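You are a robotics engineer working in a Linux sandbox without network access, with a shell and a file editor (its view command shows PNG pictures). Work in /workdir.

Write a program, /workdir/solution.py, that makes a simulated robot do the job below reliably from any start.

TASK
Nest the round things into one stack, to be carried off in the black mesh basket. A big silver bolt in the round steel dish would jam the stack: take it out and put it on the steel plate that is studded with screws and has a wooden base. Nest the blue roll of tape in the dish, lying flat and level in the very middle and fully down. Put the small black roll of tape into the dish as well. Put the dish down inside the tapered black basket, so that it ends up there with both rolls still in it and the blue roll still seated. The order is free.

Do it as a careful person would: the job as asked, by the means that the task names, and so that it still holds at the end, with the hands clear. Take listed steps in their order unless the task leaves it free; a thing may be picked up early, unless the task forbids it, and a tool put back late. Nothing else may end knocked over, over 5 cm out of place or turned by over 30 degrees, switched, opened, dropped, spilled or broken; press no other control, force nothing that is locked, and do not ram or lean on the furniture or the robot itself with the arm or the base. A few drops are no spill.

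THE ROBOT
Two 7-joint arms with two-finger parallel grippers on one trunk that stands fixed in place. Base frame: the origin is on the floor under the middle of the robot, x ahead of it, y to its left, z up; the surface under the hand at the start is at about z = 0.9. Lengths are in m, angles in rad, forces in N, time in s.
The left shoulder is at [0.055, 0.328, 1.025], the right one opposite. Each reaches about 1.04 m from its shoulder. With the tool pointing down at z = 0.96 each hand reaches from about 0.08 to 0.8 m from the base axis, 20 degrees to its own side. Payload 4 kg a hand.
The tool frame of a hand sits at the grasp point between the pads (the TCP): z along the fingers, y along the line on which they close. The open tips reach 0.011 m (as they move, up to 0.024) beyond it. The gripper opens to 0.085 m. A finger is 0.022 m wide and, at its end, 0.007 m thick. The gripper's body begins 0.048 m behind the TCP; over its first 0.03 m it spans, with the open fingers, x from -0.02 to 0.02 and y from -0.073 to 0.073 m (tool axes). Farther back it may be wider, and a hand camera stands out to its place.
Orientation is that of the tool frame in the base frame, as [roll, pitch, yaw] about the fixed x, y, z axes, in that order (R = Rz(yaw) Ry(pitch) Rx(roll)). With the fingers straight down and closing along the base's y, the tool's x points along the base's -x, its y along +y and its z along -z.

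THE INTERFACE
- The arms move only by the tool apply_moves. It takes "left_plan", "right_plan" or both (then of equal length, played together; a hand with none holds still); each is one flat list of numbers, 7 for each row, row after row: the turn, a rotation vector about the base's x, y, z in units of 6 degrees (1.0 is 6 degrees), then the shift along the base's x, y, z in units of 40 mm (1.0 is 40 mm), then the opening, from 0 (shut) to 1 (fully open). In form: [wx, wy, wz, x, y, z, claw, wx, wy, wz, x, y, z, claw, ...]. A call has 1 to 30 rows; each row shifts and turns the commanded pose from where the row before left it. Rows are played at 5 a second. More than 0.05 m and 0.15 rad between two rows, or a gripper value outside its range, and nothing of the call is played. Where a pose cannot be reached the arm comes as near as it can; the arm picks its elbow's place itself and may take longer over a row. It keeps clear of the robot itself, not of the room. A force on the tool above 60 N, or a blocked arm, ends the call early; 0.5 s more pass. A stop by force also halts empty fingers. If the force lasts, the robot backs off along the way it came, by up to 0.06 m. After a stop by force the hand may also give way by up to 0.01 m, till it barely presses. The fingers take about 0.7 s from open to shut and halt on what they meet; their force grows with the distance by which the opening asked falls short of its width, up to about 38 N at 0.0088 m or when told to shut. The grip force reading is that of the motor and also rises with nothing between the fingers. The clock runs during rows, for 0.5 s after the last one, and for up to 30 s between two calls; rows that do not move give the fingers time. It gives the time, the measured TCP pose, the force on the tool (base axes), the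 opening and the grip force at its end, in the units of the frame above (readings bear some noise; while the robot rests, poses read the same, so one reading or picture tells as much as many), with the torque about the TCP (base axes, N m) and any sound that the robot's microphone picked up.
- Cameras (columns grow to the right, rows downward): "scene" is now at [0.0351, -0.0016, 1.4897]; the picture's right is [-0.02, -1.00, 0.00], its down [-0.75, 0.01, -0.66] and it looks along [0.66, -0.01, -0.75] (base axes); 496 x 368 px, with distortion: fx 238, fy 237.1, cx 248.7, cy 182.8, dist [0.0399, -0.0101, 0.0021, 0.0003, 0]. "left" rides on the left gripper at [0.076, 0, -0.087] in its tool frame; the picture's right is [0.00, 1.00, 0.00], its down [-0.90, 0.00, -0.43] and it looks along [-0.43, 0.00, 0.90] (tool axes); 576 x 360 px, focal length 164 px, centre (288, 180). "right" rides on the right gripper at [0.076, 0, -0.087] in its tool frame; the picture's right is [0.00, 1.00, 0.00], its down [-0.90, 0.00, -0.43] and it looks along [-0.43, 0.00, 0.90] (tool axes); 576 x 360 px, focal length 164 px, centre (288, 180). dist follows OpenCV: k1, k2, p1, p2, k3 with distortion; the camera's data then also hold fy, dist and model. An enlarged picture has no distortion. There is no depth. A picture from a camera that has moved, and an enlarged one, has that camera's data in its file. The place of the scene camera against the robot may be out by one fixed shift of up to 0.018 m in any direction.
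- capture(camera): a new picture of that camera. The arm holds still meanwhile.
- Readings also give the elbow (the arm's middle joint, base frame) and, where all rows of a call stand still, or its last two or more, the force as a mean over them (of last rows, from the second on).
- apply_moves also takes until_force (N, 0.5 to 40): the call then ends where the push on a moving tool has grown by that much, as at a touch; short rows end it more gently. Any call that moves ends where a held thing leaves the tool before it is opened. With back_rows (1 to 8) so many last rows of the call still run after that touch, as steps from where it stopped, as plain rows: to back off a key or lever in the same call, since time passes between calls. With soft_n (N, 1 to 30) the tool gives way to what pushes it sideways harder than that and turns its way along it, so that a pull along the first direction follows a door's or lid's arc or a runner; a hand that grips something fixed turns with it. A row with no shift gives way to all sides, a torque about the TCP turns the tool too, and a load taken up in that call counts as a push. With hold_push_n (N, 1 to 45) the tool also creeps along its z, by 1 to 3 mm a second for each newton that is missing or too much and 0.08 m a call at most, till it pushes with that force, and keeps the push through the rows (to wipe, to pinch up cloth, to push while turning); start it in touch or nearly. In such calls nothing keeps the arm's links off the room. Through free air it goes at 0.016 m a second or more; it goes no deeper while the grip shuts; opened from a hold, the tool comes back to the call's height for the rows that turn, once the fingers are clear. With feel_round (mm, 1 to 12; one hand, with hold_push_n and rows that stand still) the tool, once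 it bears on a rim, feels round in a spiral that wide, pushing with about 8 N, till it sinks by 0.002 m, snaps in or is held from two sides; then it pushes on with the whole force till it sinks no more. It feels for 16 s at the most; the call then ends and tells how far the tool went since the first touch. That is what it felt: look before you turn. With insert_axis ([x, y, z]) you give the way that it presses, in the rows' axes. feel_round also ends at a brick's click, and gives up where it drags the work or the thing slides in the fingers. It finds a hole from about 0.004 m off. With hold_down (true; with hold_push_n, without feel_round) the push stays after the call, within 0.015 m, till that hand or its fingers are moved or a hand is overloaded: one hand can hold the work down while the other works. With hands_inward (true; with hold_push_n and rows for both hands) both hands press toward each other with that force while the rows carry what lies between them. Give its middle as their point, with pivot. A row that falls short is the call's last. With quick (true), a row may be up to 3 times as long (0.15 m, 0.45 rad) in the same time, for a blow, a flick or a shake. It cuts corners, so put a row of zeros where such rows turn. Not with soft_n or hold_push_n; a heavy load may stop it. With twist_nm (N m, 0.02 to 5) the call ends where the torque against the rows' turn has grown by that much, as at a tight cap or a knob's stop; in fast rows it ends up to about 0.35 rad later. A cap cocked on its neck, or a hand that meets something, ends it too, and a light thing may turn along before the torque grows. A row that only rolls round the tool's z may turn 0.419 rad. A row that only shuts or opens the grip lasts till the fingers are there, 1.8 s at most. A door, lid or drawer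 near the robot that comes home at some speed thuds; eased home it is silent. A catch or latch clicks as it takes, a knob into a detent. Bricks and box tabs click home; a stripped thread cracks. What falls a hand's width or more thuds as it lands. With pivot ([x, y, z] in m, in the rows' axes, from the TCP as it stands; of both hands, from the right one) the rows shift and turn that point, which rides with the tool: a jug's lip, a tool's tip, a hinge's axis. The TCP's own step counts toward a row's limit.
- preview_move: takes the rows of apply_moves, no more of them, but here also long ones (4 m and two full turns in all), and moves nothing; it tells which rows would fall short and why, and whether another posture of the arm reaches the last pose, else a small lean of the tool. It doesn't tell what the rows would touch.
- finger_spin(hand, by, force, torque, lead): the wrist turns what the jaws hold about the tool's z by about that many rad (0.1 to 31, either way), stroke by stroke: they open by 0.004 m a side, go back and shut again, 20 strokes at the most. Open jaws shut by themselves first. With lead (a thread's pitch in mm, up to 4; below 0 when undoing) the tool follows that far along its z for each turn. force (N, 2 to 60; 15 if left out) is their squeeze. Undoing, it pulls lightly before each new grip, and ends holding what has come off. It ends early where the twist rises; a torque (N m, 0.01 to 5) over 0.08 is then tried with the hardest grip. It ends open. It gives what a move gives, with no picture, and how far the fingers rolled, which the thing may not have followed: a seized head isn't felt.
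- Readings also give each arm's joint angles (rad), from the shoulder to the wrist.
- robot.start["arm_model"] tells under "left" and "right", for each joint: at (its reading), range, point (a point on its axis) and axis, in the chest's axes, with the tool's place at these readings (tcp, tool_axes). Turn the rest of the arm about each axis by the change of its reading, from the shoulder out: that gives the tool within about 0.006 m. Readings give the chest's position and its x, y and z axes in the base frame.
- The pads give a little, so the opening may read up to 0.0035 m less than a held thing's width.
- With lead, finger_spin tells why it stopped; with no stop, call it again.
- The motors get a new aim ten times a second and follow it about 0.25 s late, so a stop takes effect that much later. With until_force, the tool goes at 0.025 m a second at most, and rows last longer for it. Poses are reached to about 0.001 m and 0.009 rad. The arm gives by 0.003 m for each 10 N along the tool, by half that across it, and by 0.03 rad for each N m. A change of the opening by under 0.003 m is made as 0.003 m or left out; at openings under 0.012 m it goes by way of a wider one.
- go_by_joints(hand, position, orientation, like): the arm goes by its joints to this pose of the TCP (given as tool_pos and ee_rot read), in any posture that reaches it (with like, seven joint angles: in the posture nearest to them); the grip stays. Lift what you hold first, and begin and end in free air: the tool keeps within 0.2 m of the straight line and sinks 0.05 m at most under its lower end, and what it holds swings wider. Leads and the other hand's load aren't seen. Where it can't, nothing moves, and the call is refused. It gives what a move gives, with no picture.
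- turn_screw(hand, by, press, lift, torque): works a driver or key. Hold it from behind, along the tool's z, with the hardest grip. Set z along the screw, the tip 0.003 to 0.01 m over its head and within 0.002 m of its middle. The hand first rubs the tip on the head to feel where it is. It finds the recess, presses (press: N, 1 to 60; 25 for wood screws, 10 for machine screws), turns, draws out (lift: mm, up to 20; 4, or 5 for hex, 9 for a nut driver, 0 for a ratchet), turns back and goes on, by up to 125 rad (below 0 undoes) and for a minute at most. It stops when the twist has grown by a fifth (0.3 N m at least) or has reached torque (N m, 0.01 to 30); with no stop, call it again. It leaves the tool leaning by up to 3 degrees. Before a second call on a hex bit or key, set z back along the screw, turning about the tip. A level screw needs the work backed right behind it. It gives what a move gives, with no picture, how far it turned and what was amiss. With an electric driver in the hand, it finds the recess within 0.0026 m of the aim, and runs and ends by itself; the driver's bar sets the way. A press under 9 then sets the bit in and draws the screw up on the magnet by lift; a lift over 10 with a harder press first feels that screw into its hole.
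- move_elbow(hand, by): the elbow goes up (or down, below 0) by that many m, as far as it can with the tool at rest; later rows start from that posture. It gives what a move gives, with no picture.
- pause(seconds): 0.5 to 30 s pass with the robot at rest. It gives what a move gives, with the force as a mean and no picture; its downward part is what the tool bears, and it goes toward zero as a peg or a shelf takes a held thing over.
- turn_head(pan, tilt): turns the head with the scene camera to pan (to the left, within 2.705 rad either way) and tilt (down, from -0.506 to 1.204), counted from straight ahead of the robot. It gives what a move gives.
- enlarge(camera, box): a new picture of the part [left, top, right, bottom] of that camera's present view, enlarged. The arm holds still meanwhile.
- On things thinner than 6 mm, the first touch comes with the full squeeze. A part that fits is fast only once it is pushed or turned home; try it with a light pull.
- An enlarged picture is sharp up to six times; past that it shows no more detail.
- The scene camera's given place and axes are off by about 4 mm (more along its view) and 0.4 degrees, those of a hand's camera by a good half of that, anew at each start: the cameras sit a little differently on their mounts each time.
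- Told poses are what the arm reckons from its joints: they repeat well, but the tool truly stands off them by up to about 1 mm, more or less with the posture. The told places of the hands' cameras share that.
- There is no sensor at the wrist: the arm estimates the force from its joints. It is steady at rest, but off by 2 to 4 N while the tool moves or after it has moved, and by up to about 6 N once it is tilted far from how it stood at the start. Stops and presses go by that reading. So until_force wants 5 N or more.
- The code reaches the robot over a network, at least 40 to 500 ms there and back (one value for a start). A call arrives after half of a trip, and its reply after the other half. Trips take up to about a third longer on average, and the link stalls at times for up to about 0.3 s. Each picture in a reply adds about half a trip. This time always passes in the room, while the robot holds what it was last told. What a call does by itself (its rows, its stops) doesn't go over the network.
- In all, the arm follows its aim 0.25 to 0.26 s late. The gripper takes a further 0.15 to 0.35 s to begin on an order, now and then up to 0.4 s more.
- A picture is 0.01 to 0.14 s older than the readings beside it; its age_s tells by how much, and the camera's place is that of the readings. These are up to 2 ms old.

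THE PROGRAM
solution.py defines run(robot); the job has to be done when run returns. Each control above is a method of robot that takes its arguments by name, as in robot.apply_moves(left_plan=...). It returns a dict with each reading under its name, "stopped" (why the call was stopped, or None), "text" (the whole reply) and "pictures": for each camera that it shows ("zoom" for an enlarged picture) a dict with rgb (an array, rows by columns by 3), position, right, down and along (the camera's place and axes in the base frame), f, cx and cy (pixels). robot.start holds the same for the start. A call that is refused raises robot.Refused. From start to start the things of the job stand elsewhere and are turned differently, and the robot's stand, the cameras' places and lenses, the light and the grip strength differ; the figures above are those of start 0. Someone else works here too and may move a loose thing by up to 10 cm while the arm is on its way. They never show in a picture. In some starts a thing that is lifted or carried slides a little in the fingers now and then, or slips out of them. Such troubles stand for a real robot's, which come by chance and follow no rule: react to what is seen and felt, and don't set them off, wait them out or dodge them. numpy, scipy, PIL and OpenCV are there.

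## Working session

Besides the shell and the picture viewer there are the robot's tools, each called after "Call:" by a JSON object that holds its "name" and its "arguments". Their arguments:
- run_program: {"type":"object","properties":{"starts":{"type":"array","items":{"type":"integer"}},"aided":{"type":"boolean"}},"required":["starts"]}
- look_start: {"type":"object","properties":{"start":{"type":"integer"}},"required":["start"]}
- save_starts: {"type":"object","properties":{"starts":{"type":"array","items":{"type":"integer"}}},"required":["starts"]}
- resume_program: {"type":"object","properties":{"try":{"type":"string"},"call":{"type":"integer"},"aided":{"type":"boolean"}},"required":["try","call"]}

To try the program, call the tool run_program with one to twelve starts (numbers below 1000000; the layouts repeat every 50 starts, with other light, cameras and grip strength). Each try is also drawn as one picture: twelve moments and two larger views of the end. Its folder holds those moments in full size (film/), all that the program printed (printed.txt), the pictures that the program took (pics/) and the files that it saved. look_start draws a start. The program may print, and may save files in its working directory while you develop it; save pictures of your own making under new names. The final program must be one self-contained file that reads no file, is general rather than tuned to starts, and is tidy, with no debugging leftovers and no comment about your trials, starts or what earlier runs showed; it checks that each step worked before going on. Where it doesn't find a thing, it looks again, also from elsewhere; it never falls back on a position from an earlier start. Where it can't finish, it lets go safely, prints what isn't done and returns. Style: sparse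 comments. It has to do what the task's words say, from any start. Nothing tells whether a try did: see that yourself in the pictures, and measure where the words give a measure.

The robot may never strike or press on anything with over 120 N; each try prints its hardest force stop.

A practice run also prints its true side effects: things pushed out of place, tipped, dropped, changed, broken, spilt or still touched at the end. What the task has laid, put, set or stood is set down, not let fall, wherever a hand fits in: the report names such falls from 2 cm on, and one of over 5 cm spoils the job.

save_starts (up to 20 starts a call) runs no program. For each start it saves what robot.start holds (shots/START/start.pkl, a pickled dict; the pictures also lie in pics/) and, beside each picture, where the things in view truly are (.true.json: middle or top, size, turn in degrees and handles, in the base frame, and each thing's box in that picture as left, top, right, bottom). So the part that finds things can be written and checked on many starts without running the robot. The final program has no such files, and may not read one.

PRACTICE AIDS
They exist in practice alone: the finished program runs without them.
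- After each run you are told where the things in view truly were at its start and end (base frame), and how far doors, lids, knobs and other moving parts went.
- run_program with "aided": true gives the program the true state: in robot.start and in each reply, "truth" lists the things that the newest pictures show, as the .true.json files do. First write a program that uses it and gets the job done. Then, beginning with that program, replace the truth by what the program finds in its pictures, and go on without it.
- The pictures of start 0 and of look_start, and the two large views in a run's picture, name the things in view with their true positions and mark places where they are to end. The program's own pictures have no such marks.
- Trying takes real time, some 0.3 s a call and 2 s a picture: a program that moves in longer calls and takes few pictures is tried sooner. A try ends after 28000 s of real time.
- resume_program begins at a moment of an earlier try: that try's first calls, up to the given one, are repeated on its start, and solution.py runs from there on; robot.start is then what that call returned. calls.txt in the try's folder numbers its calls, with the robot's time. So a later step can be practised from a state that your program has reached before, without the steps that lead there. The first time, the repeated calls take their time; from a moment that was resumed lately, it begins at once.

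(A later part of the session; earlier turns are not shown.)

```bash
cd /workdir; cat src/b_plan.py
```

```text
# ---------------------------------------------------------------- arm model and clearance

def hand_balls(opening):
    """The hand as balls (x, y, z, radius) in the tool frame: fingers, and the rest."""
    half, tip, part = opening / 2, tip_reach(opening), opening / FULL_OPEN
    pivot = np.array([half + 0.024, tip - 0.047])
    knuckle = np.array([0.054 + 0.006 * part, -0.06 - 0.022 * part])
    fingers = [(0.0, half + 0.006, tip - 0.018, 0.01), (0.0, half + 0.008, tip - 0.036, 0.012)]
    body = [(0.0, 0.02, -0.07, 0.022), (-0.045, 0.014, -0.087, 0.011), (-0.045, 0.014, -0.108, 0.011),
            (0.055, 0.032, -0.148, 0.015)]
    for x in (-1, 1):
        fingers.append((0.007 * x, half + 0.0035, tip - 0.004, 0.004))
        body += [(0.007 * x, *pivot, 0.008), (0.011 * x, *knuckle, 0.008),
                 (0.01 * x, *(pivot + knuckle) / 2, 0.008)]
    middle = [(0.08, 0.0, -0.094, 0.021), (0.06, 0.0, -0.148, 0.018), (0.0, 0.0, -0.27, 0.05),
              (0.0, 0.0, -WRIST_TO_TCP, 0.058)]
    middle += [(0.0, 0.0, -z, 0.039) for z in (0.115, 0.145, 0.175, 0.205, 0.235)]
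    mirror = [1, -1, 1, 1]
    fingers, body = np.array(fingers), np.array(body)
    return np.vstack([fingers, fingers * mirror]), np.vstack([body, body * mirror, middle])


def loaded(opening, load=None):
    return np.vstack(hand_balls(opening) + (() if load is None else (load,)))


def load_balls(name, foot, position, axes):
    """A round thing that stands level at foot, as balls in the frame of a tool pose."""
    shape = SHAPES[name]
    top = circle(foot + UP * (shape.height - 0.004), shape.radius - 0.004, 20)
    if name == "dish":
        bottom = circle(foot + UP * (DISH_FLOOR + 0.001), shape.bore - 0.002, 20)
    else:
        bottom = circle(foot + UP * 0.004, shape.radius - 0.004, 20)
    points = (np.vstack([top, bottom]) - position) @ axes
    return np.column_stack([points, np.full(len(points), 0.004)])


def place_balls(balls, position, axes):
    return position[..., None, :] + balls[:, :3] @ np.swapaxes(axes, -1, -2)


def basket_gap(points, radii, basket):
    r = np.hypot(points[..., 0] - basket[0], points[..., 1] - basket[1]) - BASKET_FOOT
    z = points[..., 2] - TABLE
    dr, dz = BASKET_MOUTH - BASKET_FOOT, BASKET_TOP - TABLE
    s = np.clip((r * dr + z * dz) / (dr * dr + dz * dz), 0, 1)
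    return (np.hypot(r - s * dr, z - s * dz) - radii).min(-1) - 0.003


def trunk_gap(points, radii):
    return (np.hypot(points[..., 0], np.maximum(abs(points[..., 1]) - 0.05, 0)) - 0.09 - radii).min(-1)


def low_gap(points, radii, discs, floor=TABLE):
    """Clearance from the table and from low things, given as (centre, radius, top)."""
    gap = points[..., 2] - floor
    for centre, radius, top in discs:
        r = np.hypot(points[..., 0] - centre[0], points[..., 1] - centre[1]) - radius
        gap = np.minimum(gap, np.hypot(np.maximum(r, 0), np.maximum(points[..., 2] - top, 0)))
    return (gap - radii).min(-1)


class Chain:
    """Kinematics of one arm, for many joint vectors at once."""

    def __init__(self, start, side):
        model = start["arm_model"][side]
        chest, origin = np.array(start["chest axes"]).T, np.array(start["chest position"])
        self.zero = np.array(model["at"])
        self.low, self.high = np.array(model["range"]).T
        self.points = np.array(model["point"]) @ chest.T + origin
        self.axes = np.array([unit(chest @ a) for a in model["axis"]])
        self.cross = np.array([np.cross(np.eye(3), a) for a in self.axes])
        self.tcp = chest @ model["tcp"] + origin
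        self.tool = Rotation.from_matrix(chest @ np.array(model["tool_axes"]).T).as_matrix()
        self.shoulder = self.points[1]

    def forward(self, q):
        rot, shift = np.broadcast_to(np.eye(3), (len(q), 3, 3)), 0.0
        points, axes = [], []
        for point, axis, k, d in zip(self.points, self.axes, self.cross, (q - self.zero).T[..., None, None]):
            points.append(rot @ point + shift)
            axes.append(rot @ axis)
            rot = rot @ (np.eye(3) + np.sin(d) * k + (1 - np.cos(d)) * (k @ k))
            shift = points[-1] - rot @ point
        return rot @ self.tcp + shift, rot @ self.tool, np.stack(points, 1), np.stack(axes, 1)

    def follow(self, q, position, axes, rounds=2):
        """Least joint motion to the given poses, which is how the arm itself moves."""
        for _ in range(rounds):
            tcp, tool, points, spins = self.forward(q)
            error = np.hstack([position - tcp, turn_between(tool, axes)])
            jt = np.concatenate([np.cross(spins, tcp[:, None] - points), spins], 2)
            gram = np.swapaxes(jt, 1, 2) @ jt + 2e-5 * np.eye(6)
            step = (jt @ np.linalg.solve(gram, error[..., None]))[..., 0]
            q = q + step * (0.4 / np.maximum(0.4, abs(step).max(1)))[:, None]
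        return q

    def stretch(self, position, axes):
        return np.linalg.norm(position - WRIST_TO_TCP * axes[..., 2] - self.shoulder, axis=-1)

    def wrist_bend(self, position, axes):
        """The angle between forearm and tool with the elbow up."""
        line = position - WRIST_TO_TCP * axes[..., 2] - self.shoulder
        length = np.linalg.norm(line, axis=-1)
        upper, fore = np.linalg.norm(self.points[[3, 5]] - self.points[[1, 3]], axis=1)
        at_wrist = np.arccos(np.clip((length ** 2 + fore ** 2 - upper ** 2) / (2 * length * fore), -1, 1))
        return np.arcsin(line[..., 2] / length) - at_wrist - np.arcsin(np.clip(axes[..., 2, 2], -1, 1))

    def rehearse(self, q, routes, basket, balls):
        """Plays routes (equally long lists of poses) in the model.

        Gives the clearance on each leg of each route (-1 where the arm can't follow) and the last joints.
        """
        q = np.tile(q, (len(routes), 1))
        gaps = []
        start, start_axes = self.forward(q)[:2]
        shares = np.array([0.15, 0.3, 0.45, 0.6, 0.8, 1.0])[:, None]
        radii = np.r_[balls[:, 3], [FOREARM] * 5, 0.065]
        for leg in zip(*routes):
            goal, goal_axes = np.array([p for p, _ in leg]), np.array([a for _, a in leg])
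            swing = turn_between(start_axes, goal_axes)
            steps = 2 + int(max(np.linalg.norm(goal - start, axis=1).mean() / 0.02, abs(swing).max() / 0.15))
            gap = np.ones(len(routes))
            for s in np.arange(1, steps + 1) / steps:
                position, axes = start + s * (goal - start), turn(s * swing) @ start_axes
                before, q = q, self.follow(q, position, axes)
                tcp, _, joints, _ = self.forward(q)
                forearm = joints[:, None, 5] + shares * (joints[:, None, 3] - joints[:, None, 5])
                points = np.concatenate([place_balls(balls, position, axes), forearm], 1)
                gap = np.min([gap, basket_gap(points, radii, basket), trunk_gap(points, radii)], 0)
                stuck = ((q < self.low + 0.06) | (q > self.high - 0.06)).any(1)
                stuck |= (np.linalg.norm(tcp - position, axis=1) > 0.003) | (abs(q - before).max(1) > 0.6)
                stuck |= self.stretch(position, axes) > MAX_STRETCH + 0.008
                gap[stuck | (forearm[:, :, 2].min(1) < TABLE + 0.12)] = -1
            gaps.append(gap)
            start, start_axes = goal, goal_axes
        return np.array(gaps).T, q


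# ---------------------------------------------------------------- planning

Grasp = namedtuple("Grasp", "position axes opening width rise cost")


# offset: from the roll's middle along the closing line; depth: of the finger's lowest corner.
Pinch = namedtuple("Pinch", "offset opening width depth cost")
FETCHING = {
    "blue": [Pinch(side * 0.046, 0.044, 0.02, 0.019, 0.0) for side in (-1, 1)],
    "black": [Pinch(0.0, FULL_OPEN, 0.062, 0.015, 0.0)] + [Pinch(side * 0.0228, 0.03, 0.0165, 0.0105, 0.8) for side in (-1, 1)],
}
NESTING = {
    "blue": [Pinch(side * 0.046, 0.038, 0.02, 0.015, 0.0) for side in (-1, 1)],
    "black": [Pinch(0.0, FULL_OPEN, 0.062, 0.0095, 0.0)],
}


def roll_grasps(name, foot, pinches, tilts):
    """Pinches across the whole roll or on its wall, the tool swung out about the closing line."""
    for azimuth in np.radians(np.arange(-120, 121, 4)):
        for tilt in tilts:
            axes = tool_axes(azimuth, tilt)
            for offset, opening, width, depth, cost in pinches:
                behind = depth * np.tan(tilt)
                ahead = min(depth / np.tan(max(tilt, 0.01)), FINGER_WIDTH * np.cos(tilt))
                corner = foot + axes[:, 1] * offset + UP * (SHAPES[name].height - depth)
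                corner += heading(azimuth) * (behind - ahead) * (0.5 if offset or tilt < 0.4 else 0.25)
                position = corner + axes[:, 0] * FINGER_WIDTH / 2 - axes[:, 2] * tip_reach(width)
                yield Grasp(position, axes, opening, width, depth + 0.012, cost + tilt)


def nudges(foot, goal, axes):
    """Where finger tips in the blue roll's hole end when they have pushed it from foot to goal."""
    way, opening = unit(goal - foot), 0.024
    corners = grid([-FINGER_WIDTH / 2, FINGER_WIDTH / 2], [-opening / 2 - 0.007, opening / 2 + 0.007])
    for grasp in roll_grasps("blue", goal, [Pinch(0.0, opening, opening, 0.011, 0.0)], np.radians(np.arange(3, 22, 3))):
        across = grasp.axes[:, 1]
        ahead = corners @ [np.cross(UP, across) @ way, across @ way]
        stroke = min(np.sqrt(SHAPES["blue"].bore ** 2 - (corners ** 2).sum(1) + ahead ** 2) - ahead)
        yield grasp._replace(position=grasp.position + way * stroke,
                             cost=grasp.cost + np.linalg.norm(turn_between(axes, grasp.axes)))


def dish_grasps(foot):
    """Pinches on the rim with the pads along the flared wall."""
    shape = SHAPES["dish"]
    for azimuth in np.radians(np.arange(0, 360, 7.5)):
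        rim = foot - heading(azimuth) * (shape.radius - 0.0025) + UP * shape.height
        for spin in (-np.pi / 2, np.pi / 2):
            square = tool_axes(azimuth, DISH_FLARE, spin)
            for pitch in (0.0, -0.2, 0.2):
                axes = square @ turn([0, pitch, 0])
                depth = 0.021 - FINGER_WIDTH / 2 * abs(np.sin(pitch))
                position = rim + square[:, 2] * depth - axes[:, 2] * tip_reach(0.005)
                yield Grasp(position, axes, 0.028, 0.005, 0.032, 2 * abs(pitch))


def bolt_grasps(foot, direction):
    """Pinches across the middle of the shank."""
    for yaw in bearing(direction) + np.array([0, np.pi]):
        for azimuth in np.radians(np.arange(0, 360, 15)):
            for tilt in np.radians([0, 4, 8, 12, 16, 20, 25, 30, 36]):
                axes = tool_axes(azimuth, tilt, azimuth - yaw)
                if abs(axes[2, 1]) < 0.3:
                    rise = 0.0022 + FINGER_WIDTH / 2 * abs(axes[2, 0]) + 0.016 * abs(axes[2, 1])
                    tip = foot + UP * rise - heading(azimuth) * 0.004 * np.tan(tilt)
                    position = tip - axes[:, 2] * tip_reach(0.01)
                    yield Grasp(position, axes, 0.03, 0.01, 0.035, 2 * tilt + 3 * abs(axes[2, 1]))


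class Hold(namedtuple("Hold", "name grasp foot")):
    """A thing in the hand: the grasp that took it, and where it stood then."""

    def foot_at(self, position, axes):
        return position + axes @ self.grasp.axes.T @ (self.foot - self.grasp.position)

    def standing(self, spot, angle, cost=0.0):
        """The hand's pose once the thing stands at spot, turned by angle."""
        swing = turn(UP * angle)
        return self.grasp._replace(position=spot + swing @ (self.grasp.position - self.foot),
                                   axes=swing @ self.grasp.axes, opening=self.grasp.width, cost=cost)


def within_reach(chain, position, axes):
    """The pose with the tool swung outward as far as the arm's length asks for."""
    side = np.cross(heading(bearing(position - chain.shoulder)), UP)
    options = turn(side * np.radians(np.arange(0, 61, 3))[:, None]) @ axes
    return position, options[np.argmin(np.maximum(chain.stretch(position, options), EASY_STRETCH))]


def approach(chain, grasp, basket):
    """The poses that lead to a grasp or a set-down: a stand-off to look from, one just above, and itself."""
    position, axes = grasp.position, grasp.axes
    over = position + UP * grasp.rise
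    away = heading(bearing(position - 0.12 * axes[:, 2] - basket)) * (0.02 if apart(position, basket) < 0.27 else 0.0)
    return [within_reach(chain, over - axes[:, 2] * 0.04 + UP * 0.02 + away, axes), (over, axes), (position, axes)]


def detours(chain, start, goal, basket, count):
    """Triples of via poses between two poses, the plainest first."""
    rng = np.random.default_rng(count)
    swing = turn_between(start[1], goal[1])
    low, high = np.maximum(sorted([start[0][2], goal[0][2]]), TABLE + 0.12)
    yield [(at_height(start[0] + s * (goal[0] - start[0]), high), turn(swing * s) @ start[1]) for s in (0.3, 0.5, 0.7)]
    for i in range(1, count):
        scatter = rng.uniform(-1, 1, (3, 3)) * min(1, (i - 1) / 5)
        ends = []
        for (position, axes), noise in zip((start, goal), scatter):
            back = np.clip(position[0] - 0.45, 0, 0.12)
            clear = -axes[:, 2] + 0.25 * heading(bearing(position - 0.12 * axes[:, 2] - basket)) + 0.3 * noise
            position = position + back * clear
            ends.append((at_height(position, np.clip(position[2], TABLE + 0.13, high + 0.1)), axes))
        weight = np.maximum([ends[0][0][0] - 0.4, ends[1][0][0] - 0.4], 0.02)
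        hub = np.array([0.4, np.average([ends[0][0][1], ends[1][0][1]], weights=weight), 0.3 * low + 0.7 * high + 0.07])
        hub += scatter[2] * [0.12, 0.15, 0.06]
        plain = tool_axes(bearing(hub - chain.shoulder), np.radians(15))
        yield [ends[0], (hub, plain if i % 2 else turn(swing / 2) @ start[1]), ends[1]]


def best_route(chain, q, endings, costs, basket, balls, need, tries):
    """The best way from joints q through one of the endings (lists of poses): its index, poses and clearance."""
    start = tuple(v[0] for v in chain.forward(q[None])[:2])
    index, routes, prices = [], [], []
    for i, (ending, cost) in enumerate(zip(endings, costs)):
        for vias in detours(chain, start, ending[0], basket, tries):
            vias = [within_reach(chain, *via) for via in vias]
            corners = np.array([p for p, _ in [start] + vias + ending[:1]])
            index.append(i)
            routes.append(vias + ending)
            prices.append(cost + np.linalg.norm(np.diff(corners, axis=0), axis=1).sum())
    gaps, last = chain.rehearse(q, routes, basket, balls)
    gap = gaps.min(1)
    merit = 20 * np.minimum(gap, 0.04) + 20 * np.minimum(gaps[:, 1:3].min(1), 0.05) - prices - 0.1 * abs(last[:, 6])
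    merit[gap < need] = -np.inf
    best = int(np.argmax(merit))
    return (index[best], routes[best], gap[best]) if np.isfinite(merit[best]) else None


def rank_grasps(chain, grasps, basket, discs, need):
    """The grasps that are in reach and leave room for the hand and forearm, as (price, grasp), best first."""
    rated = []
    for opening in {g.opening for g in grasps}:
        group = [g for g in grasps if g.opening == opening]
        position, axes = np.array([g.position for g in group]), np.array([g.axes for g in group])
        fingers, body = hand_balls(opening)
        tips, points = place_balls(fingers, position, axes), place_balls(body, position, axes)
        wrist = position - WRIST_TO_TCP * axes[:, :, 2]
        forearm = wrist[:, None] + np.array([[0.08], [0.16], [0.24]]) * (chain.shoulder + UP * 0.3 - wrist)[:, None]
        room = np.min([basket_gap(points, body[:, 3], basket), basket_gap(tips, fingers[:, 3], basket),
                       basket_gap(forearm, FOREARM, basket), trunk_gap(points, body[:, 3]),
                       low_gap(points, body[:, 3], discs), low_gap(tips, fingers[:, 3], discs, -np.inf)], 0)
        rise = np.array([g.rise for g in group])[:, None] * UP
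        room = np.minimum(room, basket_gap(points + rise[:, None], body[:, 3], basket))
        stretch = np.maximum(chain.stretch(position, axes), chain.stretch(position + rise, axes))
        offset = position - chain.shoulder
        skew = 1 - (offset[:, :2] * axes[:, :2, 2]).sum(1) / np.hypot(*offset[:, :2].T)
        twist = 1 - (offset[:, :2] * axes[:, :2, 0]).sum(1) / np.hypot(*offset[:, :2].T)
        price = np.array([g.cost for g in group]) - 30 * np.minimum(room, 0.03) + 0.5 * skew + 0.1 * twist
        price += 15 * np.maximum(stretch - EASY_STRETCH, 0)
        rated += [(p, g) for p, g, ok in zip(price, group, (room > need) & (stretch < MAX_STRETCH)) if ok]
    return sorted(rated, key=lambda item: item[0])


Plan = namedtuple("Plan", "grasp route price")


def plan_grasp(chain, q, grasps, basket, discs, load=None, need=0.006):
    """The best of the grasps that the arm can get to from joints q."""
    rated = rank_grasps(chain, grasps, basket, discs, need)
    best = None
    for batch, tries in ((rated[:12], 6), (rated[:24], 25), (rated[24::1 + len(rated) // 50], 12)):
        for opening in {g.opening for _, g in batch}:
            group = [(p, g) for p, g in batch if g.opening == opening]
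            found = best_route(chain, q, [approach(chain, g, basket) for _, g in group], [p for p, _ in group],
                               basket, loaded(opening, load), need, tries)
            if found:
                price, grasp = group[found[0]]
                plan = Plan(grasp, found[1], price - 30 * min(found[2], 0.03))
                best = plan if best is None or plan.price < best.price else best
        if best and best.price < rated[0][0] - 0.6:
            break
    return best


def basket_descent(chain, basket, balls, position, axes):
    """Poses from above the basket's mouth down to the given one, leaning as far as the reach needs."""
    out = heading(bearing(basket - chain.shoulder))
    side = np.cross(out, UP)
    grid = np.meshgrid(np.arange(-3, 4) * 0.004, np.arange(-2, 3) * 0.004,
                       np.radians(np.arange(0, 13, 2)), np.radians([-3, 0, 3]))
    ahead, aside, pitch, roll = np.reshape(grid, (4, -1, 1))
    shifts, swings = UP * 0.035 + ahead * out + aside * side, turn(pitch * side + roll * out)
    effort = (0.08 * np.hypot(ahead, aside) + 0.01 * np.hypot(pitch, roll))[:, 0]
    poses = [(position, axes)]
    while place_balls(balls, *poses[0])[:, 2].min() < BASKET_TOP + 0.03:
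        places, axes = poses[0][0] + shifts, swings @ poses[0][1]
        merit = np.minimum(basket_gap(place_balls(balls, places, axes), balls[:, 3], basket), 0.025) - effort
        merit -= 3 * np.maximum(chain.stretch(places, axes) - EASY_STRETCH, 0)
        merit -= 0.5 * np.maximum(chain.wrist_bend(places, axes) - 1.85, 0)
        best = np.argmax(merit)
        poses.insert(0, (places[best], axes[best]))
    return poses


def home_pose(chain):
    out = np.sign(chain.shoulder[1]) * np.radians(35)
    return at_height(chain.shoulder + heading(out) * 0.38, TABLE + 0.22), tool_axes(out)


def home_joints(chain, swivel=0.0):
    seed = np.array([[-np.radians(35) + swivel, 0.2, swivel, 1.5, 0.0, 1.4, 0.0]])
    return chain.follow(seed, *(v[None] for v in home_pose(chain)), 20)[0]
```

```bash
cd /workdir; cat src/c_cam.py; cat ex/dev.py; ls runs
```

```text
# ---------------------------------------------------------------- pictures

VIEW_AXES = ("right", "down", "along")
HEAD_TILT = 0.87
# For each pan of the head: squares (x, y, half side) to search for the round things, and for the plate.
SCENE_VIEWS = [
    (0.0, ([(0.75, 0.24, 0.26), (0.75, -0.2, 0.26)], [(0.33, 0.13, 0.24)])),
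    (0.0, ([(0.35, 0.22, 0.24), (0.35, -0.22, 0.24)], [(0.45, 0.0, 0.4)])),
    (0.6, ([(0.7, 0.6, 0.3)], [(0.35, 0.5, 0.3)])),
    (-0.6, ([(0.7, -0.6, 0.3)], [(0.35, -0.5, 0.3)])),
]
SCOUTING = [np.array([x, y, TABLE]) for x, y in ((0.8, 0.1), (0.75, 0.35), (0.45, 0.25), (0.42, 0.0), (0.4, -0.3), (0.7, -0.55))]
Sighting = namedtuple("Sighting", "foot facing quality")
# grain: the pitch of the first search; turns: the headings to try; least: the agreement that counts as found.
Look = namedtuple("Look", "radius height grain turns least")
LOOKS = {
    "bolt": Look(0.03, 0.02, 0.003, range(0, 180, 12), 0.45),
    "plate": Look(0.11, 0.03, 0.008, range(0, 180, 8), 0.48),
    "dish": Look(0.075, 0.042, 0.003, None, 0.23),
    "basket": Look(0.13, 0.29, 0.005, None, 0.24),
    "blue": Look(0.055, 0.025, 0.004, None, 0.33),
    "black": Look(0.031, 0.019, 0.0025, None, 0.26),
    "fingers": Look(0.048, 0.0, 0.0015, None, 0.3),
}
# At the points, the channel should be higher on the side `high` than on the side `low`.
Cue = namedtuple("Cue", "channel points low high exact")


def project(camera, points):
    offset = np.asarray(points) - camera["position"]
    depth = np.maximum(offset @ camera["along"], 1e-3)
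    return np.stack([camera["cx"] + camera["f"] * (offset @ camera["right"]) / depth,
                     camera["cy"] + camera["f"] * (offset @ camera["down"]) / depth], -1)


def shifted(camera, shift):
    return dict(camera, position=camera["position"] + shift)


def seen_from(camera, position, axes):
    return dict(camera, position=(camera["position"] - position) @ axes, **{key: camera[key] @ axes for key in VIEW_AXES})


def outline(name, foot, margin):
    return np.vstack([circle(foot + UP * z, LOOKS[name].radius + margin, 12) for z in (0, LOOKS[name].height)])


def blurred(image, sigma):
    return cv2.GaussianBlur(image, (0, 0), max(sigma, 0.4))


def channel(picture, name, sigma):
    """Brightness, warmth of colour or fine texture, scaled so that a clear edge changes it by one or more."""
    rgb = picture["rgb"].astype(np.float32) + 10
    if name == "busy":
        light = np.log(blurred(rgb.mean(2), 0.6))
        busy = 3 * np.log(blurred(abs(light - blurred(light, 1.2)), 1.2) + 0.012)
        # Thin lines drop out, while a thread's broad band stays.
        disc = cv2.getStructuringElement(cv2.MORPH_ELLIPSE, (2 * round(2.4 * sigma) + 1,) * 2)
        return blurred(cv2.morphologyEx(busy, cv2.MORPH_OPEN, disc), 0.7 * sigma)
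    red, green, blue = np.moveaxis(blurred(rgb, sigma), 2, 0)
    return 6 * np.log(red + green + blue) if name == "light" else 7 * np.log(red / blue)


def edge(name, points, normals, exact=True):
    return [Cue(name, points, -normals, normals, exact)]


def ridge(name, points, normals):
    return [Cue(name, points, side * normals, 0 * normals, True) for side in (-1.5, 1.5)]


def finger_cues(count):
    """The edges of the fully open fingers, in the tool frame."""
    x, y, z = FINGER_WIDTH / 2, FULL_OPEN / 2, tip_reach(FULL_OPEN)
    lines = [("light", (x, y + 0.0015, z), (x, y + 0.0015, z - 0.036), (0, 1, 0)),
             ("light", (x, y + 0.007, z - 0.018), (x, y + 0.007, z - 0.036), (0, -1, 0)),
             ("warm", (x, y + 0.007, z), (x, y + 0.007, z - 0.01), (0, 1, 0)),
             ("warm", (x, y + 0.001, z), (x, y + 0.006, z), (1, 0, 0)),
             ("light", (x, y, z), (-x, y, z), (0, -1, 0)),
             ("light", (-x, y, z), (-x, y, z - 0.02), (0, -1, 0))]
    mirror = np.repeat([[1, 1, 1], [1, -1, 1]], count, 0)
    return [edge(name, np.tile(np.linspace(a, b, count), (2, 1)) * mirror, normal * mirror)[0] for name, a, b, normal in lines]


def cues_for(name, eye, count):
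    """What shows a thing that stands at the origin to a camera at eye."""
    out = circle(np.zeros(3), 1.0, count)

    def ring(radius, height):
        return radius * out + UP * np.reshape(height, (-1, 1))

    def silhouette(radius, height):
        return ring(radius, height * (out @ eye < radius))

    def sides(xs, y, z):
        normals = np.repeat([[0, 1.0, 0], [0, -1.0, 0]], len(xs), 0)
        return np.outer(np.tile(xs, 2), [1, 0, 0]) + y * normals + UP * z, normals

    if name == "fingers":
        return finger_cues(count // 6)
    if name == "blue":
        return edge("warm", ring(0.0411, 0.025), -out) + edge("warm", silhouette(0.055, 0.025), out, False)
    if name == "black":
        return (edge("light", ring(0.0208, 0.019), -out) + edge("warm", ring(0.0208, 0.019), -out)
                + edge("light", ring(0.0177, 0.019), out, False) + edge("warm", silhouette(0.031, 0.019), out, False))
    if name == "dish":
        return (ridge("light", ring(0.0741, 0.041), out) + edge("light", ring(0.0748, 0.041), -out)
                + edge("warm", ring(0.0748, 0.041), out, False) + edge("light", ring(0.063, DISH_FLOOR), -out, False))
    if name == "basket":
        band = 0.014 * (out @ eye > 0.13)
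        return (edge("light", ring(0.13, 0.287 - band), out) + edge("light", ring(0.124, 0.273 + band), -out)
                + edge("warm", silhouette(0.104, 0.018), out))
    if name == "plate":
        along, across = np.linspace(-0.45, 0.45, count // 3), [1, 0, 2]
        long = sides(along * PLATE[0], PLATE[1] / 2, PLATE_TOP - TABLE)
        short = sides(along * PLATE[1], PLATE[0] / 2, PLATE_TOP - TABLE)
        return edge("warm", *long) + edge("warm", short[0][:, across], short[1][:, across])
    shank, normals = sides(np.linspace(-0.023, 0.023, count // 3), 0.0055, 0.007)
    ends = np.array([[-1.0, 0, 0], [1, 0, 0]])
    return edge("busy", shank, -normals) * 2 + edge("busy", ends * 0.0255 + UP * 0.007, -ends)


def agreement(picture, images, cues, reach, feet, yaw):
    """How well the picture shows the cues, from -1 to 1, for each of the feet."""
    view = np.array([picture[key] for key in VIEW_AXES])
    centres = ((feet - picture["position"]) @ view.T).astype(np.float32).T[:, :, None]
    total = 0.0
    for cue in cues:
        values = []
        for side in (cue.low, cue.high):
            x, y, z = centres + (view @ turn(UP * yaw) @ (cue.points + reach * side).T).astype(np.float32)[:, None]
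            zoom = float(picture["f"]) / np.maximum(z, 1e-3)
            values.append(cv2.remap(images[cue.channel], x * zoom + float(picture["cx"] - 0.5),
                                    y * zoom + float(picture["cy"] - 0.5), cv2.INTER_LINEAR, borderValue=np.nan))
        rise = np.nan_to_num(values[1] - values[0])
        total = total + (rise / (abs(rise) + 1)).mean(1)
    return total / len(cues)


def lookup(picture, image, points):
    pixels = (project(picture, points) - 0.5).astype(np.float32)
    return cv2.remap(image, pixels, None, cv2.INTER_LINEAR)


def thread_share(picture, foot, yaw):
    """How much of the fine pattern along the bolt's shank has the pitch of its thread."""
    lines = grid([-0.002, -0.001, 0, 0.001, 0.002], np.arange(200) * 0.0002 - 0.02, [0.0105])[:, [1, 0, 2]]
    light = lookup(picture, picture["rgb"].astype(np.float32).mean(2), (foot + lines @ turn(UP * yaw).T).reshape(5, -1, 3))
    power = (abs(np.fft.rfft(light * np.hanning(200))) ** 2).sum(0)
    turns = np.fft.rfftfreq(200, 0.0002) * THREAD_PITCH
    return power[abs(turns - 1) < 0.1].sum() / (power[turns > 0.3].sum() + 1e-6)


def refine(name, picture, images, reaches, foot, yaw, ranged):
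    """Fits the thing's place on ever finer grids; where ranged, its size in the picture gives its height."""
    look = LOOKS[name]
    for level, stride, count in ((0, 0.5, 2), (1, 0.8, 3), (2, 0.8, 7), (2, 0.25, 3), (2, 0.07, 3)):
        eye = picture["position"] - foot
        cues = cues_for(name, eye, 72)
        near = stride * reaches[level] * np.arange(-count, count + 1)
        closer = (eye - UP * look.height) / look.radius
        feet = foot + grid(near, near, near if ranged else [0.0]) @ [[1, 0, 0], [0, 1, 0], closer]
        yaws = yaw + near / look.radius if look.turns else [0.0]
        fitted = [cue for cue in cues if cue.exact or level < 2]
        fits = np.array([agreement(picture, images[level], fitted, reaches[level], feet, yaw) for yaw in yaws])
        i, j = np.unravel_index(fits.argmax(), fits.shape)
        foot, yaw = feet[j], yaws[i]
    quality = agreement(picture, images[1], cues, reaches[1], foot[None], yaw)[0]
    if name == "bolt":
        quality = min(quality, thread_share(picture, foot, yaw))
    return Sighting(foot, heading(yaw) if look.turns else None, quality)


def find(name, picture, guess, span):
    """The thing within span of the guess, or None."""
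    look = LOOKS[name]
    distance = max((guess + UP * look.height - picture["position"]) @ picture["along"], 0.08)
    pixel = distance / picture["f"]
    close = np.linalg.norm(guess - picture["position"]) < 0.58
    ranged = not close if name == "basket" else close and not look.turns
    reaches = np.geomspace(look.grain, look.grain if name == "bolt" else min(1.2 * pixel, look.grain), 3)
    cues = cues_for(name, picture["position"] - guess, 24 if span > 0.1 else 48)
    images = [{key: channel(picture, key, 0.45 * reach / pixel) for key in {c.channel for c in cues}} for reach in reaches]

    steps = np.arange(-span, span + 1e-6, look.grain)
    rises = steps[::2] if name == "fingers" else [0.0, 0.012, 0.024] if ranged and span < 0.1 else [0.0]
    feet = guess + grid(steps, steps, rises)
    yaws = np.radians(look.turns or [0])
    scores = np.hstack([[agreement(picture, images[0], cues, look.grain, part, yaw) for yaw in yaws]
                        for part in np.array_split(feet, 1 + len(feet) // 4000)])
    peaks, sightings = scores.max(0), []
    while len(sightings) < 4 and peaks.max() > max(0.5 * look.least, 0.7 * scores.max()):
        best = peaks.argmax()
        peaks[np.linalg.norm(feet[:, :2] - feet[best, :2], axis=1) < 2.5 * look.grain] = -1
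        sightings.append(refine(name, picture, images, reaches, feet[best], yaws[scores[:, best].argmax()], ranged))
    # A thing that is just where it should be may be largely hidden.
    sightings = [s for s in sightings if s.quality > look.least * (0.6 if span < 0.1 and apart(s.foot, guess) < 0.015 else 1)]
    return max(sightings, key=lambda s: s.quality, default=None)


def free_spots(scene, radius):
    """Places on the table, and how much bare room each leaves round a thing of this radius."""
    pitch = 0.005
    xs, ys = np.arange(0.51, 1.0, pitch), np.arange(-0.6, 0.5, pitch)
    spots = grid(xs, ys, [TABLE])
    top = lookup(scene, np.log(blurred(scene["rgb"].astype(np.float32), 1.0) + 10), spots.reshape(len(xs), len(ys), 3))
    change = top - np.median(top[: len(xs) // 2, len(ys) // 2:], axis=(0, 1))
    bare = (np.ptp(change, axis=2) < 0.17) & (abs(change.mean(2)) < 0.35)
    room = pitch * cv2.distanceTransform(np.pad(bare, 1).astype(np.uint8), cv2.DIST_L2, 5)[1:-1, 1:-1].ravel() - radius
    return spots, room




# ======== development wrapper
import pickle
np.set_printoptions(precision=4,suppress=True,linewidth=200)
TRUE={'bolt':"ten millimetre bolt",'plate':"steel test plate",'blue':"masking tape",'dish':"steel parts dish",'black':"insulating tape",'basket':"waste paper basket"}
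TR={}; LOG=[]; OUT=[]; J=[None]
def say(*a): OUT.append(f"{J[0].link.readings['t']:6.1f} "+' '.join(str(x) for x in a))
def _note(r):
    for t in r.get('truth') or []:
        for k,n in TRUE.items():
            if t['name']==n: TR[k]=dict(t,t=r.get('t'))
    for p in (r.get('pictures') or {}).values(): p['truth']={k:TR[k] for k,n in TRUE.items() if any(t['name']==n for t in r.get('truth') or [])}
_call=Link.call
def call(s,control,**a):
    r=_call(s,control,**a); _note(r)
    if r.get('stopped'): say('STOP',r['stopped'][:75],s.readings['left_tool_pos'],s.readings['right_tool_pos'])
    h=[l for l in r['text'].split('\n') if 'heard' in l]
    if h: say(h)
    return r
Link.call=call
_look=Arm.look
def look(s,points): return dict(_look(s,points),hand=(*s.pose,s.gap),side=s.side,held=s.hold and s.hold.name,lens_error=s.lens_error)
Arm.look=look
HH={'bolt':.009,'plate':.016,'blue':.0125,'black':.0095,'dish':.021,'basket':.145}
_find=find
def find(name,picture,guess,span):
    s=_find(name,picture,guess,span); t=picture['truth'].get(name); H='hand' in picture
    LOG.append(dict(name=name,pic=picture,guess=np.array(guess),span=span-.03*H,held=picture.get('held'),known={k:np.array(v) for k,v in J[0].at.items()},found=s and (s.foot.copy(),s.facing,s.quality),t=J[0].link.readings['t']))
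    if s or H: say('find',len(LOG)-1,name,'H' if H else 'S',s and s.foot,s and round(s.quality,2),*(['| err',(s.foot+UP*HH[name]-t['centre']).round(4)*1e3 if s else t['centre'],t['tilt']] if t else []))
    return s
def _trace(cls,name,after=lambda s,r,*a:''):
    f=getattr(cls,name)
    def g(s,*a,**k):
        r=f(s,*a,**k); say(name,after(s,r,*a)); return r
    setattr(cls,name,g)
_trace(Arm,'feel',lambda s,r,*a:f"{s.side} short {r:.4f} F {s.reading('ft_force')} o {s.gap}")
_trace(Job,'pinch',lambda s,r,arm,*a:f"{a[0]} o {arm.gap} {arm.reading('finger_force')}")
_trace(Job,'check_hold',lambda s,r,arm:f"o {arm.gap}")
_trace(Job,'stand_off',lambda s,r,arm,p:f"{arm.side} az {np.degrees(bearing(p.grasp.axes[:,2])):.0f} tilt {np.degrees(np.arccos(min(1,-p.grasp.axes[2,2]))):.0f} o {p.grasp.opening:.3f} price {p.price:.2f}")
_trace(Job,'nest_grasp',lambda s,r,*n:f"{r[0].offset} tilt {np.degrees(r[1]):.0f} az {np.degrees(bearing(r[2].axes[:,2])):.0f}")
_trace(Job,'nudge_blue',lambda s,r,x:f'extra {x:.4f} short {r:.4f}')
_print=print
def print(*a): say('PRINT',*a); _print(*a)
def run(robot):
    _note(robot.start); J[0]=j=Job(robot)
    try: j.work()
    finally:
        if TR: j.link.call('capture',camera='scene')
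        pickle.dump(LOG,open('log.pkl','wb')); open('trace.txt','w').write('\n'.join(OUT)+'\n')
        for l in OUT:
            if 'STOP' in l and 'as was' not in l and 'changed by' not in l: _print(l)
003_start0
004_start0
005_start6
006_start0
007_start0
008_start0
009_start0
010_start0
011_start0
012_start0
013_start1
014_start1
015_start1
016_start0
016_start15
016_start19
016_start2
016_start27
016_start3
017_start0
018_start0
018_start4
```

```bash
cd /workdir; cut -c1-150 runs/018_start0/trace.txt | grep -v "basket S" | tail -70; echo ------; cut -c1-150 runs/018_start4/trace.txt | grep -v "basket S" | tail -50
```

```text
 272.4 find 49 blue H [ 0.6233 -0.2336  0.9164] 0.59 | err [ 0.3 -0.6 -1.1] 0
 272.4 find 50 dish H [ 0.6258 -0.2325  0.9032] 0.45 | err [-0.2 -0.5 -0.8] 0
 272.4 nudge_blue extra 0.0000 short -0.0025
 274.5 find 51 blue H [ 0.6235 -0.2338  0.9166] 0.57 | err [ 0.5 -0.8 -0.9] 0
 278.6 feel right short -0.0003 F [ 2.1 -0.5  1.9] o 0.0229
 283.6 find 52 blue H [ 0.6264 -0.2323  0.9168] 0.55 | err [ 0.4 -0.3 -0.7] 0
 283.6 find 53 dish H [ 0.6259 -0.2326  0.9035] 0.47 | err [-0.1 -0.6 -0.5] 0
 283.6 nudge_blue extra -0.0020 short -0.0006
 285.5 find 54 blue H [ 0.6262 -0.2326  0.9165] 0.56 | err [ 0.2 -0.6 -1. ] 0
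 290.9 feel right short 0.0004 F [ 2.  -0.1  1.6] o 0.0225
 295.7 find 55 blue H [ 0.6245 -0.2336  0.9165] 0.56 | err [ 0.5 -0.6 -1. ] 0
 295.7 find 56 dish H [ 0.6258 -0.2329  0.9033] 0.45 | err [-0.2 -0.9 -0.7] 0
 295.7 nudge_blue extra -0.0026 short -0.0015
 297.6 find 57 blue H [ 0.6246 -0.2334  0.9163] 0.57 | err [ 0.6 -0.4 -1.2] 0
 301.5 feel right short 0.0002 F [1.7 0.2 3. ] o 0.0229
 306.1 find 58 blue H [ 0.625  -0.2331  0.9161] 0.56 | err [ 0.  -1.1 -1.4] 0
 306.1 find 59 dish H [ 0.6259 -0.2327  0.9031] 0.45 | err [-0.1 -0.7 -0.9] 0
 306.1 nudge_blue extra -0.0041 short 0.0009
 316.0 find 62 black S [ 0.7731 -0.0053  0.9   ] 0.51 | err [-7.9 -1.3  0.5] 0
 316.0 find 63 black S [ 0.7732 -0.0052  0.9   ] 0.51 | err [-7.8 -1.2  0.5] 0
 316.0 nest_grasp 0.0 tilt 6 az 8
 325.5 stand_off left az -32 tilt 24 o 0.085 price -1.07
 325.5 find 64 black H [ 0.7824 -0.0064  0.895 ] 0.76 | err [ 1.4 -2.4 -4.5] 0
 328.3 find 65 black H [ 0.7816 -0.0063  0.8953] 0.76 | err [ 0.6 -2.3 -4.2] 0
 330.8 feel left short 0.0006 F [ 0.4 -1.1  0.9] o 0.085
 333.1 check_hold o 0.0611
 333.1 pinch black o 0.0611 37.4
 336.5 check_hold o 0.0611
 343.7 stand_off left az -42 tilt 24 o 0.062 price -1.09
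 347.9 check_hold o 0.0611
 350.3 feel left short 0.0030 F [-1.2 -1.1  5.8] o 0.0611
 374.4 stand_off right az 8 tilt 6 o 0.085 price -1.17
 374.4 find 66 black H [0.6502 0.0176 0.8983] 0.7 | err [ 0.2  0.6 -1.2] 0
 377.1 find 67 black H [0.6499 0.0171 0.8972] 0.68 | err [-0.1  0.1 -2.3] 0
 379.5 feel right short 0.0003 F [2.4 0.9 4. ] o 0.0848
 381.2 check_hold o 0.0609
 381.2 pinch black o 0.0609 37.4
 384.1 STOP stopped in row 12 (right hand): the held thing left the tool; the commanded [0.3662, 0.5459, 1.1205] [0.6438, 0.037, 1.011]
 384.1 PRINT Trying again: the right arm was stopped: stopped in row 12 (right hand): the held thing left the tool; the commanded pose is now the meas
 397.1 find 70 black S [0.642  0.0329 0.9   ] 0.53 | err [-4.  -2.1  0.5] 0
 397.1 find 71 black S [0.642  0.0329 0.9   ] 0.54 | err [-4.  -2.1  0.5] 0
 397.1 nest_grasp 0.0 tilt 6 az 8
 406.0 stand_off right az 16 tilt 6 o 0.085 price -1.24
 406.0 find 72 black H [0.6464 0.0364 0.898 ] 0.71 | err [ 0.4  1.4 -1.5] 0
 408.7 find 73 black H [0.6459 0.0357 0.8972] 0.68 | err [-0.1  0.7 -2.3] 0
 411.1 feel right short 0.0003 F [1.1 0.5 1.5] o 0.085
 412.8 check_hold o 0.0619
 412.8 pinch black o 0.0619 38.2
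 416.1 check_hold o 0.0619
 417.8 STOP stopped in row 5 (right hand): the held thing left the tool; the commanded  [0.3662, 0.5459, 1.1204] [0.6198, 0.0669, 1.1062]
 417.8 ['heard: thud']
 417.8 PRINT Trying again: the right arm was stopped: stopped in row 5 (right hand): the held thing left the tool; the commanded pose is now the measu
 428.2 find 76 black S [0.6371 0.0598 0.9   ] 0.54 | err [-3.9 -3.2  0.5] 0
 428.2 find 77 black S [0.6371 0.0599 0.9   ] 0.54 | err [-3.9 -3.1  0.5] 0
 428.2 nest_grasp 0.0 tilt 6 az 8
 437.2 stand_off right az 44 tilt 6 o 0.085 price -1.15
 437.2 find 78 black H [0.6408 0.0639 0.8982] 0.73 | err [-0.2  0.9 -1.3] 0
 439.9 find 79 black H [0.6406 0.0635 0.8973] 0.68 | err [-0.4  0.5 -2.2] 0
 442.2 feel right short 0.0000 F [0.2 1.3 0.4] o 0.085
 444.5 check_hold o 0.0609
 444.5 pinch black o 0.0609 36.9
 447.5 check_hold o 0.0609
 452.1 find 80 basket H [ 0.6325 -0.2293  0.9   ] 0.47 | err [0.5 0.7 0. ] 0
 458.7 check_hold o 0.0609
 458.7 find 81 blue H [ 0.6251 -0.2321  0.9189] 0.32 | err [ 0.1 -0.1  1.4] 0
 458.7 find 82 black H [ 0.6259 -0.2329  0.955 ] 0.53 | err [-0.1  0.1 -2.5] 0
 462.8 feel right short -0.0010 F [ 2.6 -0.1  0.2] o 0.0609
 467.7 find 83 black H [ 0.6249 -0.2319  0.9152] 0.7 | err [-0.1  0.1 -2.3] 0
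 467.7 find 84 dish H [ 0.6259 -0.2314  0.9032] 0.42 | err [-0.1  0.6 -0.8] 0
 467.7 find 85 blue H [ 0.6251 -0.2318  0.9165] 0.69 | err [ 0.1  0.2 -1. ] 0
------
 248.9 find 45 dish H [ 0.6251 -0.2562  0.9017] 0.38 | err [ 0.1 -0.2 -2.3] 0
 252.9 find 46 blue H [ 0.6255 -0.2575  0.9141] 0.58 | err [ 0.5 -0.5 -3.4] 0
 257.0 feel right short -0.0001 F [-1.6  0.3 -0.1] o 0.024
 262.1 find 47 blue H [ 0.6255 -0.2539  0.9142] 0.57 | err [ 0.5 -0.9 -3.3] 0
 262.1 find 48 dish H [ 0.6251 -0.2563  0.9015] 0.4 | err [ 0.1 -0.3 -2.5] 0
 262.1 nudge_blue extra 0.0000 short -0.0024
 264.2 find 49 blue H [ 0.6257 -0.2537  0.9141] 0.54 | err [ 0.7 -0.7 -3.4] 0
 268.3 feel right short -0.0000 F [-0.9  0.3  0.8] o 0.024
 273.4 find 50 blue H [ 0.6244 -0.2582  0.914 ] 0.57 | err [ 0.4 -0.2 -3.5] 0
 273.4 find 51 dish H [ 0.6251 -0.2563  0.9014] 0.43 | err [ 0.1 -0.3 -2.6] 0
 273.4 nudge_blue extra -0.0020 short -0.0020
 275.6 find 52 blue H [ 0.6249 -0.2581  0.9138] 0.57 | err [ 0.9 -0.1 -3.7] 0
 279.7 feel right short 0.0000 F [-1.2 -1.2  1.1] o 0.024
 284.4 find 53 blue H [ 0.6253 -0.2567  0.9143] 0.56 | err [ 0.3 -0.7 -3.2] 0
 284.4 find 54 dish H [ 0.6255 -0.2564  0.9015] 0.41 | err [ 0.5 -0.4 -2.5] 0
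 284.4 nudge_blue extra -0.0040 short 0.0004
 286.6 find 55 blue H [ 0.6251 -0.2569  0.9139] 0.57 | err [ 0.1 -0.9 -3.6] 0
 292.5 feel right short -0.0005 F [-1.3  0.2  1.8] o 0.024
 297.1 find 56 blue H [ 0.625  -0.2566  0.914 ] 0.57 | err [ 0.  -0.6 -3.5] 0
 297.1 find 57 dish H [ 0.6254 -0.2562  0.9013] 0.42 | err [ 0.4 -0.2 -2.7] 0
 297.1 nudge_blue extra -0.0036 short 0.0005
 307.3 find 60 black S [0.7607 0.106  0.9   ] 0.5 | err [-11.3  -7.    0.5] 0
 307.3 nest_grasp 0.0 tilt 6 az 28
 316.4 stand_off left az -20 tilt 15 o 0.085 price -1.16
 316.4 find 62 black H [0.7729 0.1131 0.8983] 0.75 | err [ 0.9  0.1 -1.2] 0
 319.1 stand_off left az -20 tilt 18 o 0.085 price -1.14
 319.1 find 63 black H [0.7726 0.1131 0.8984] 0.75 | err [ 0.6  0.1 -1.1] 0
 321.8 find 64 black H [0.7727 0.113  0.8979] 0.73 | err [ 0.7  0.  -1.6] 0
 324.5 feel left short -0.0006 F [ 0.5  1.2 -0.4] o 0.0848
 326.3 check_hold o 0.0604
 326.3 pinch black o 0.0604 31.3
 329.5 check_hold o 0.0604
 333.9 stand_off left az -30 tilt 18 o 0.062 price -0.98
 337.9 check_hold o 0.0604
 340.4 feel left short 0.0019 F [ 1.1 -0.7  3.9] o 0.0604
 363.9 stand_off right az 12 tilt 6 o 0.085 price -1.24
 363.9 find 65 black H [0.6448 0.0199 0.8946] 0.72 | err [-0.2 -0.1 -4.9] 0
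 366.8 find 66 black H [0.6446 0.0196 0.8947] 0.7 | err [-0.4 -0.4 -4.8] 0
 369.2 feel right short -0.0005 F [-1.2  0.8  0.2] o 0.085
 371.6 check_hold o 0.062
 371.6 pinch black o 0.062 31.9
 374.6 check_hold o 0.062
 382.1 find 67 basket H [ 0.628  -0.2551  0.9   ] 0.43 | err [ 0.  -1.1  0. ] 0
 388.8 check_hold o 0.062
 388.8 find 68 blue H [ 0.6254 -0.2562  0.9161] 0.37 | err [ 0.4 -0.2 -1.4] 0
 388.8 find 69 black H [ 0.6254 -0.2568  0.9523] 0.55 | err [-0.6 -0.8 -5.2] 0
 393.1 feel right short -0.0004 F [-1.5 -0.4 -0.3] o 0.062
 398.0 find 70 black H [ 0.6257 -0.2567  0.9126] 0.7 | err [-0.3 -0.7 -4.9] 0
 398.0 find 71 dish H [ 0.6256 -0.2559  0.9018] 0.37 | err [ 0.6  0.1 -2.2] 0
 398.0 find 72 blue H [ 0.6252 -0.2564  0.9143] 0.73 | err [ 0.2 -0.4 -3.2] 0
```

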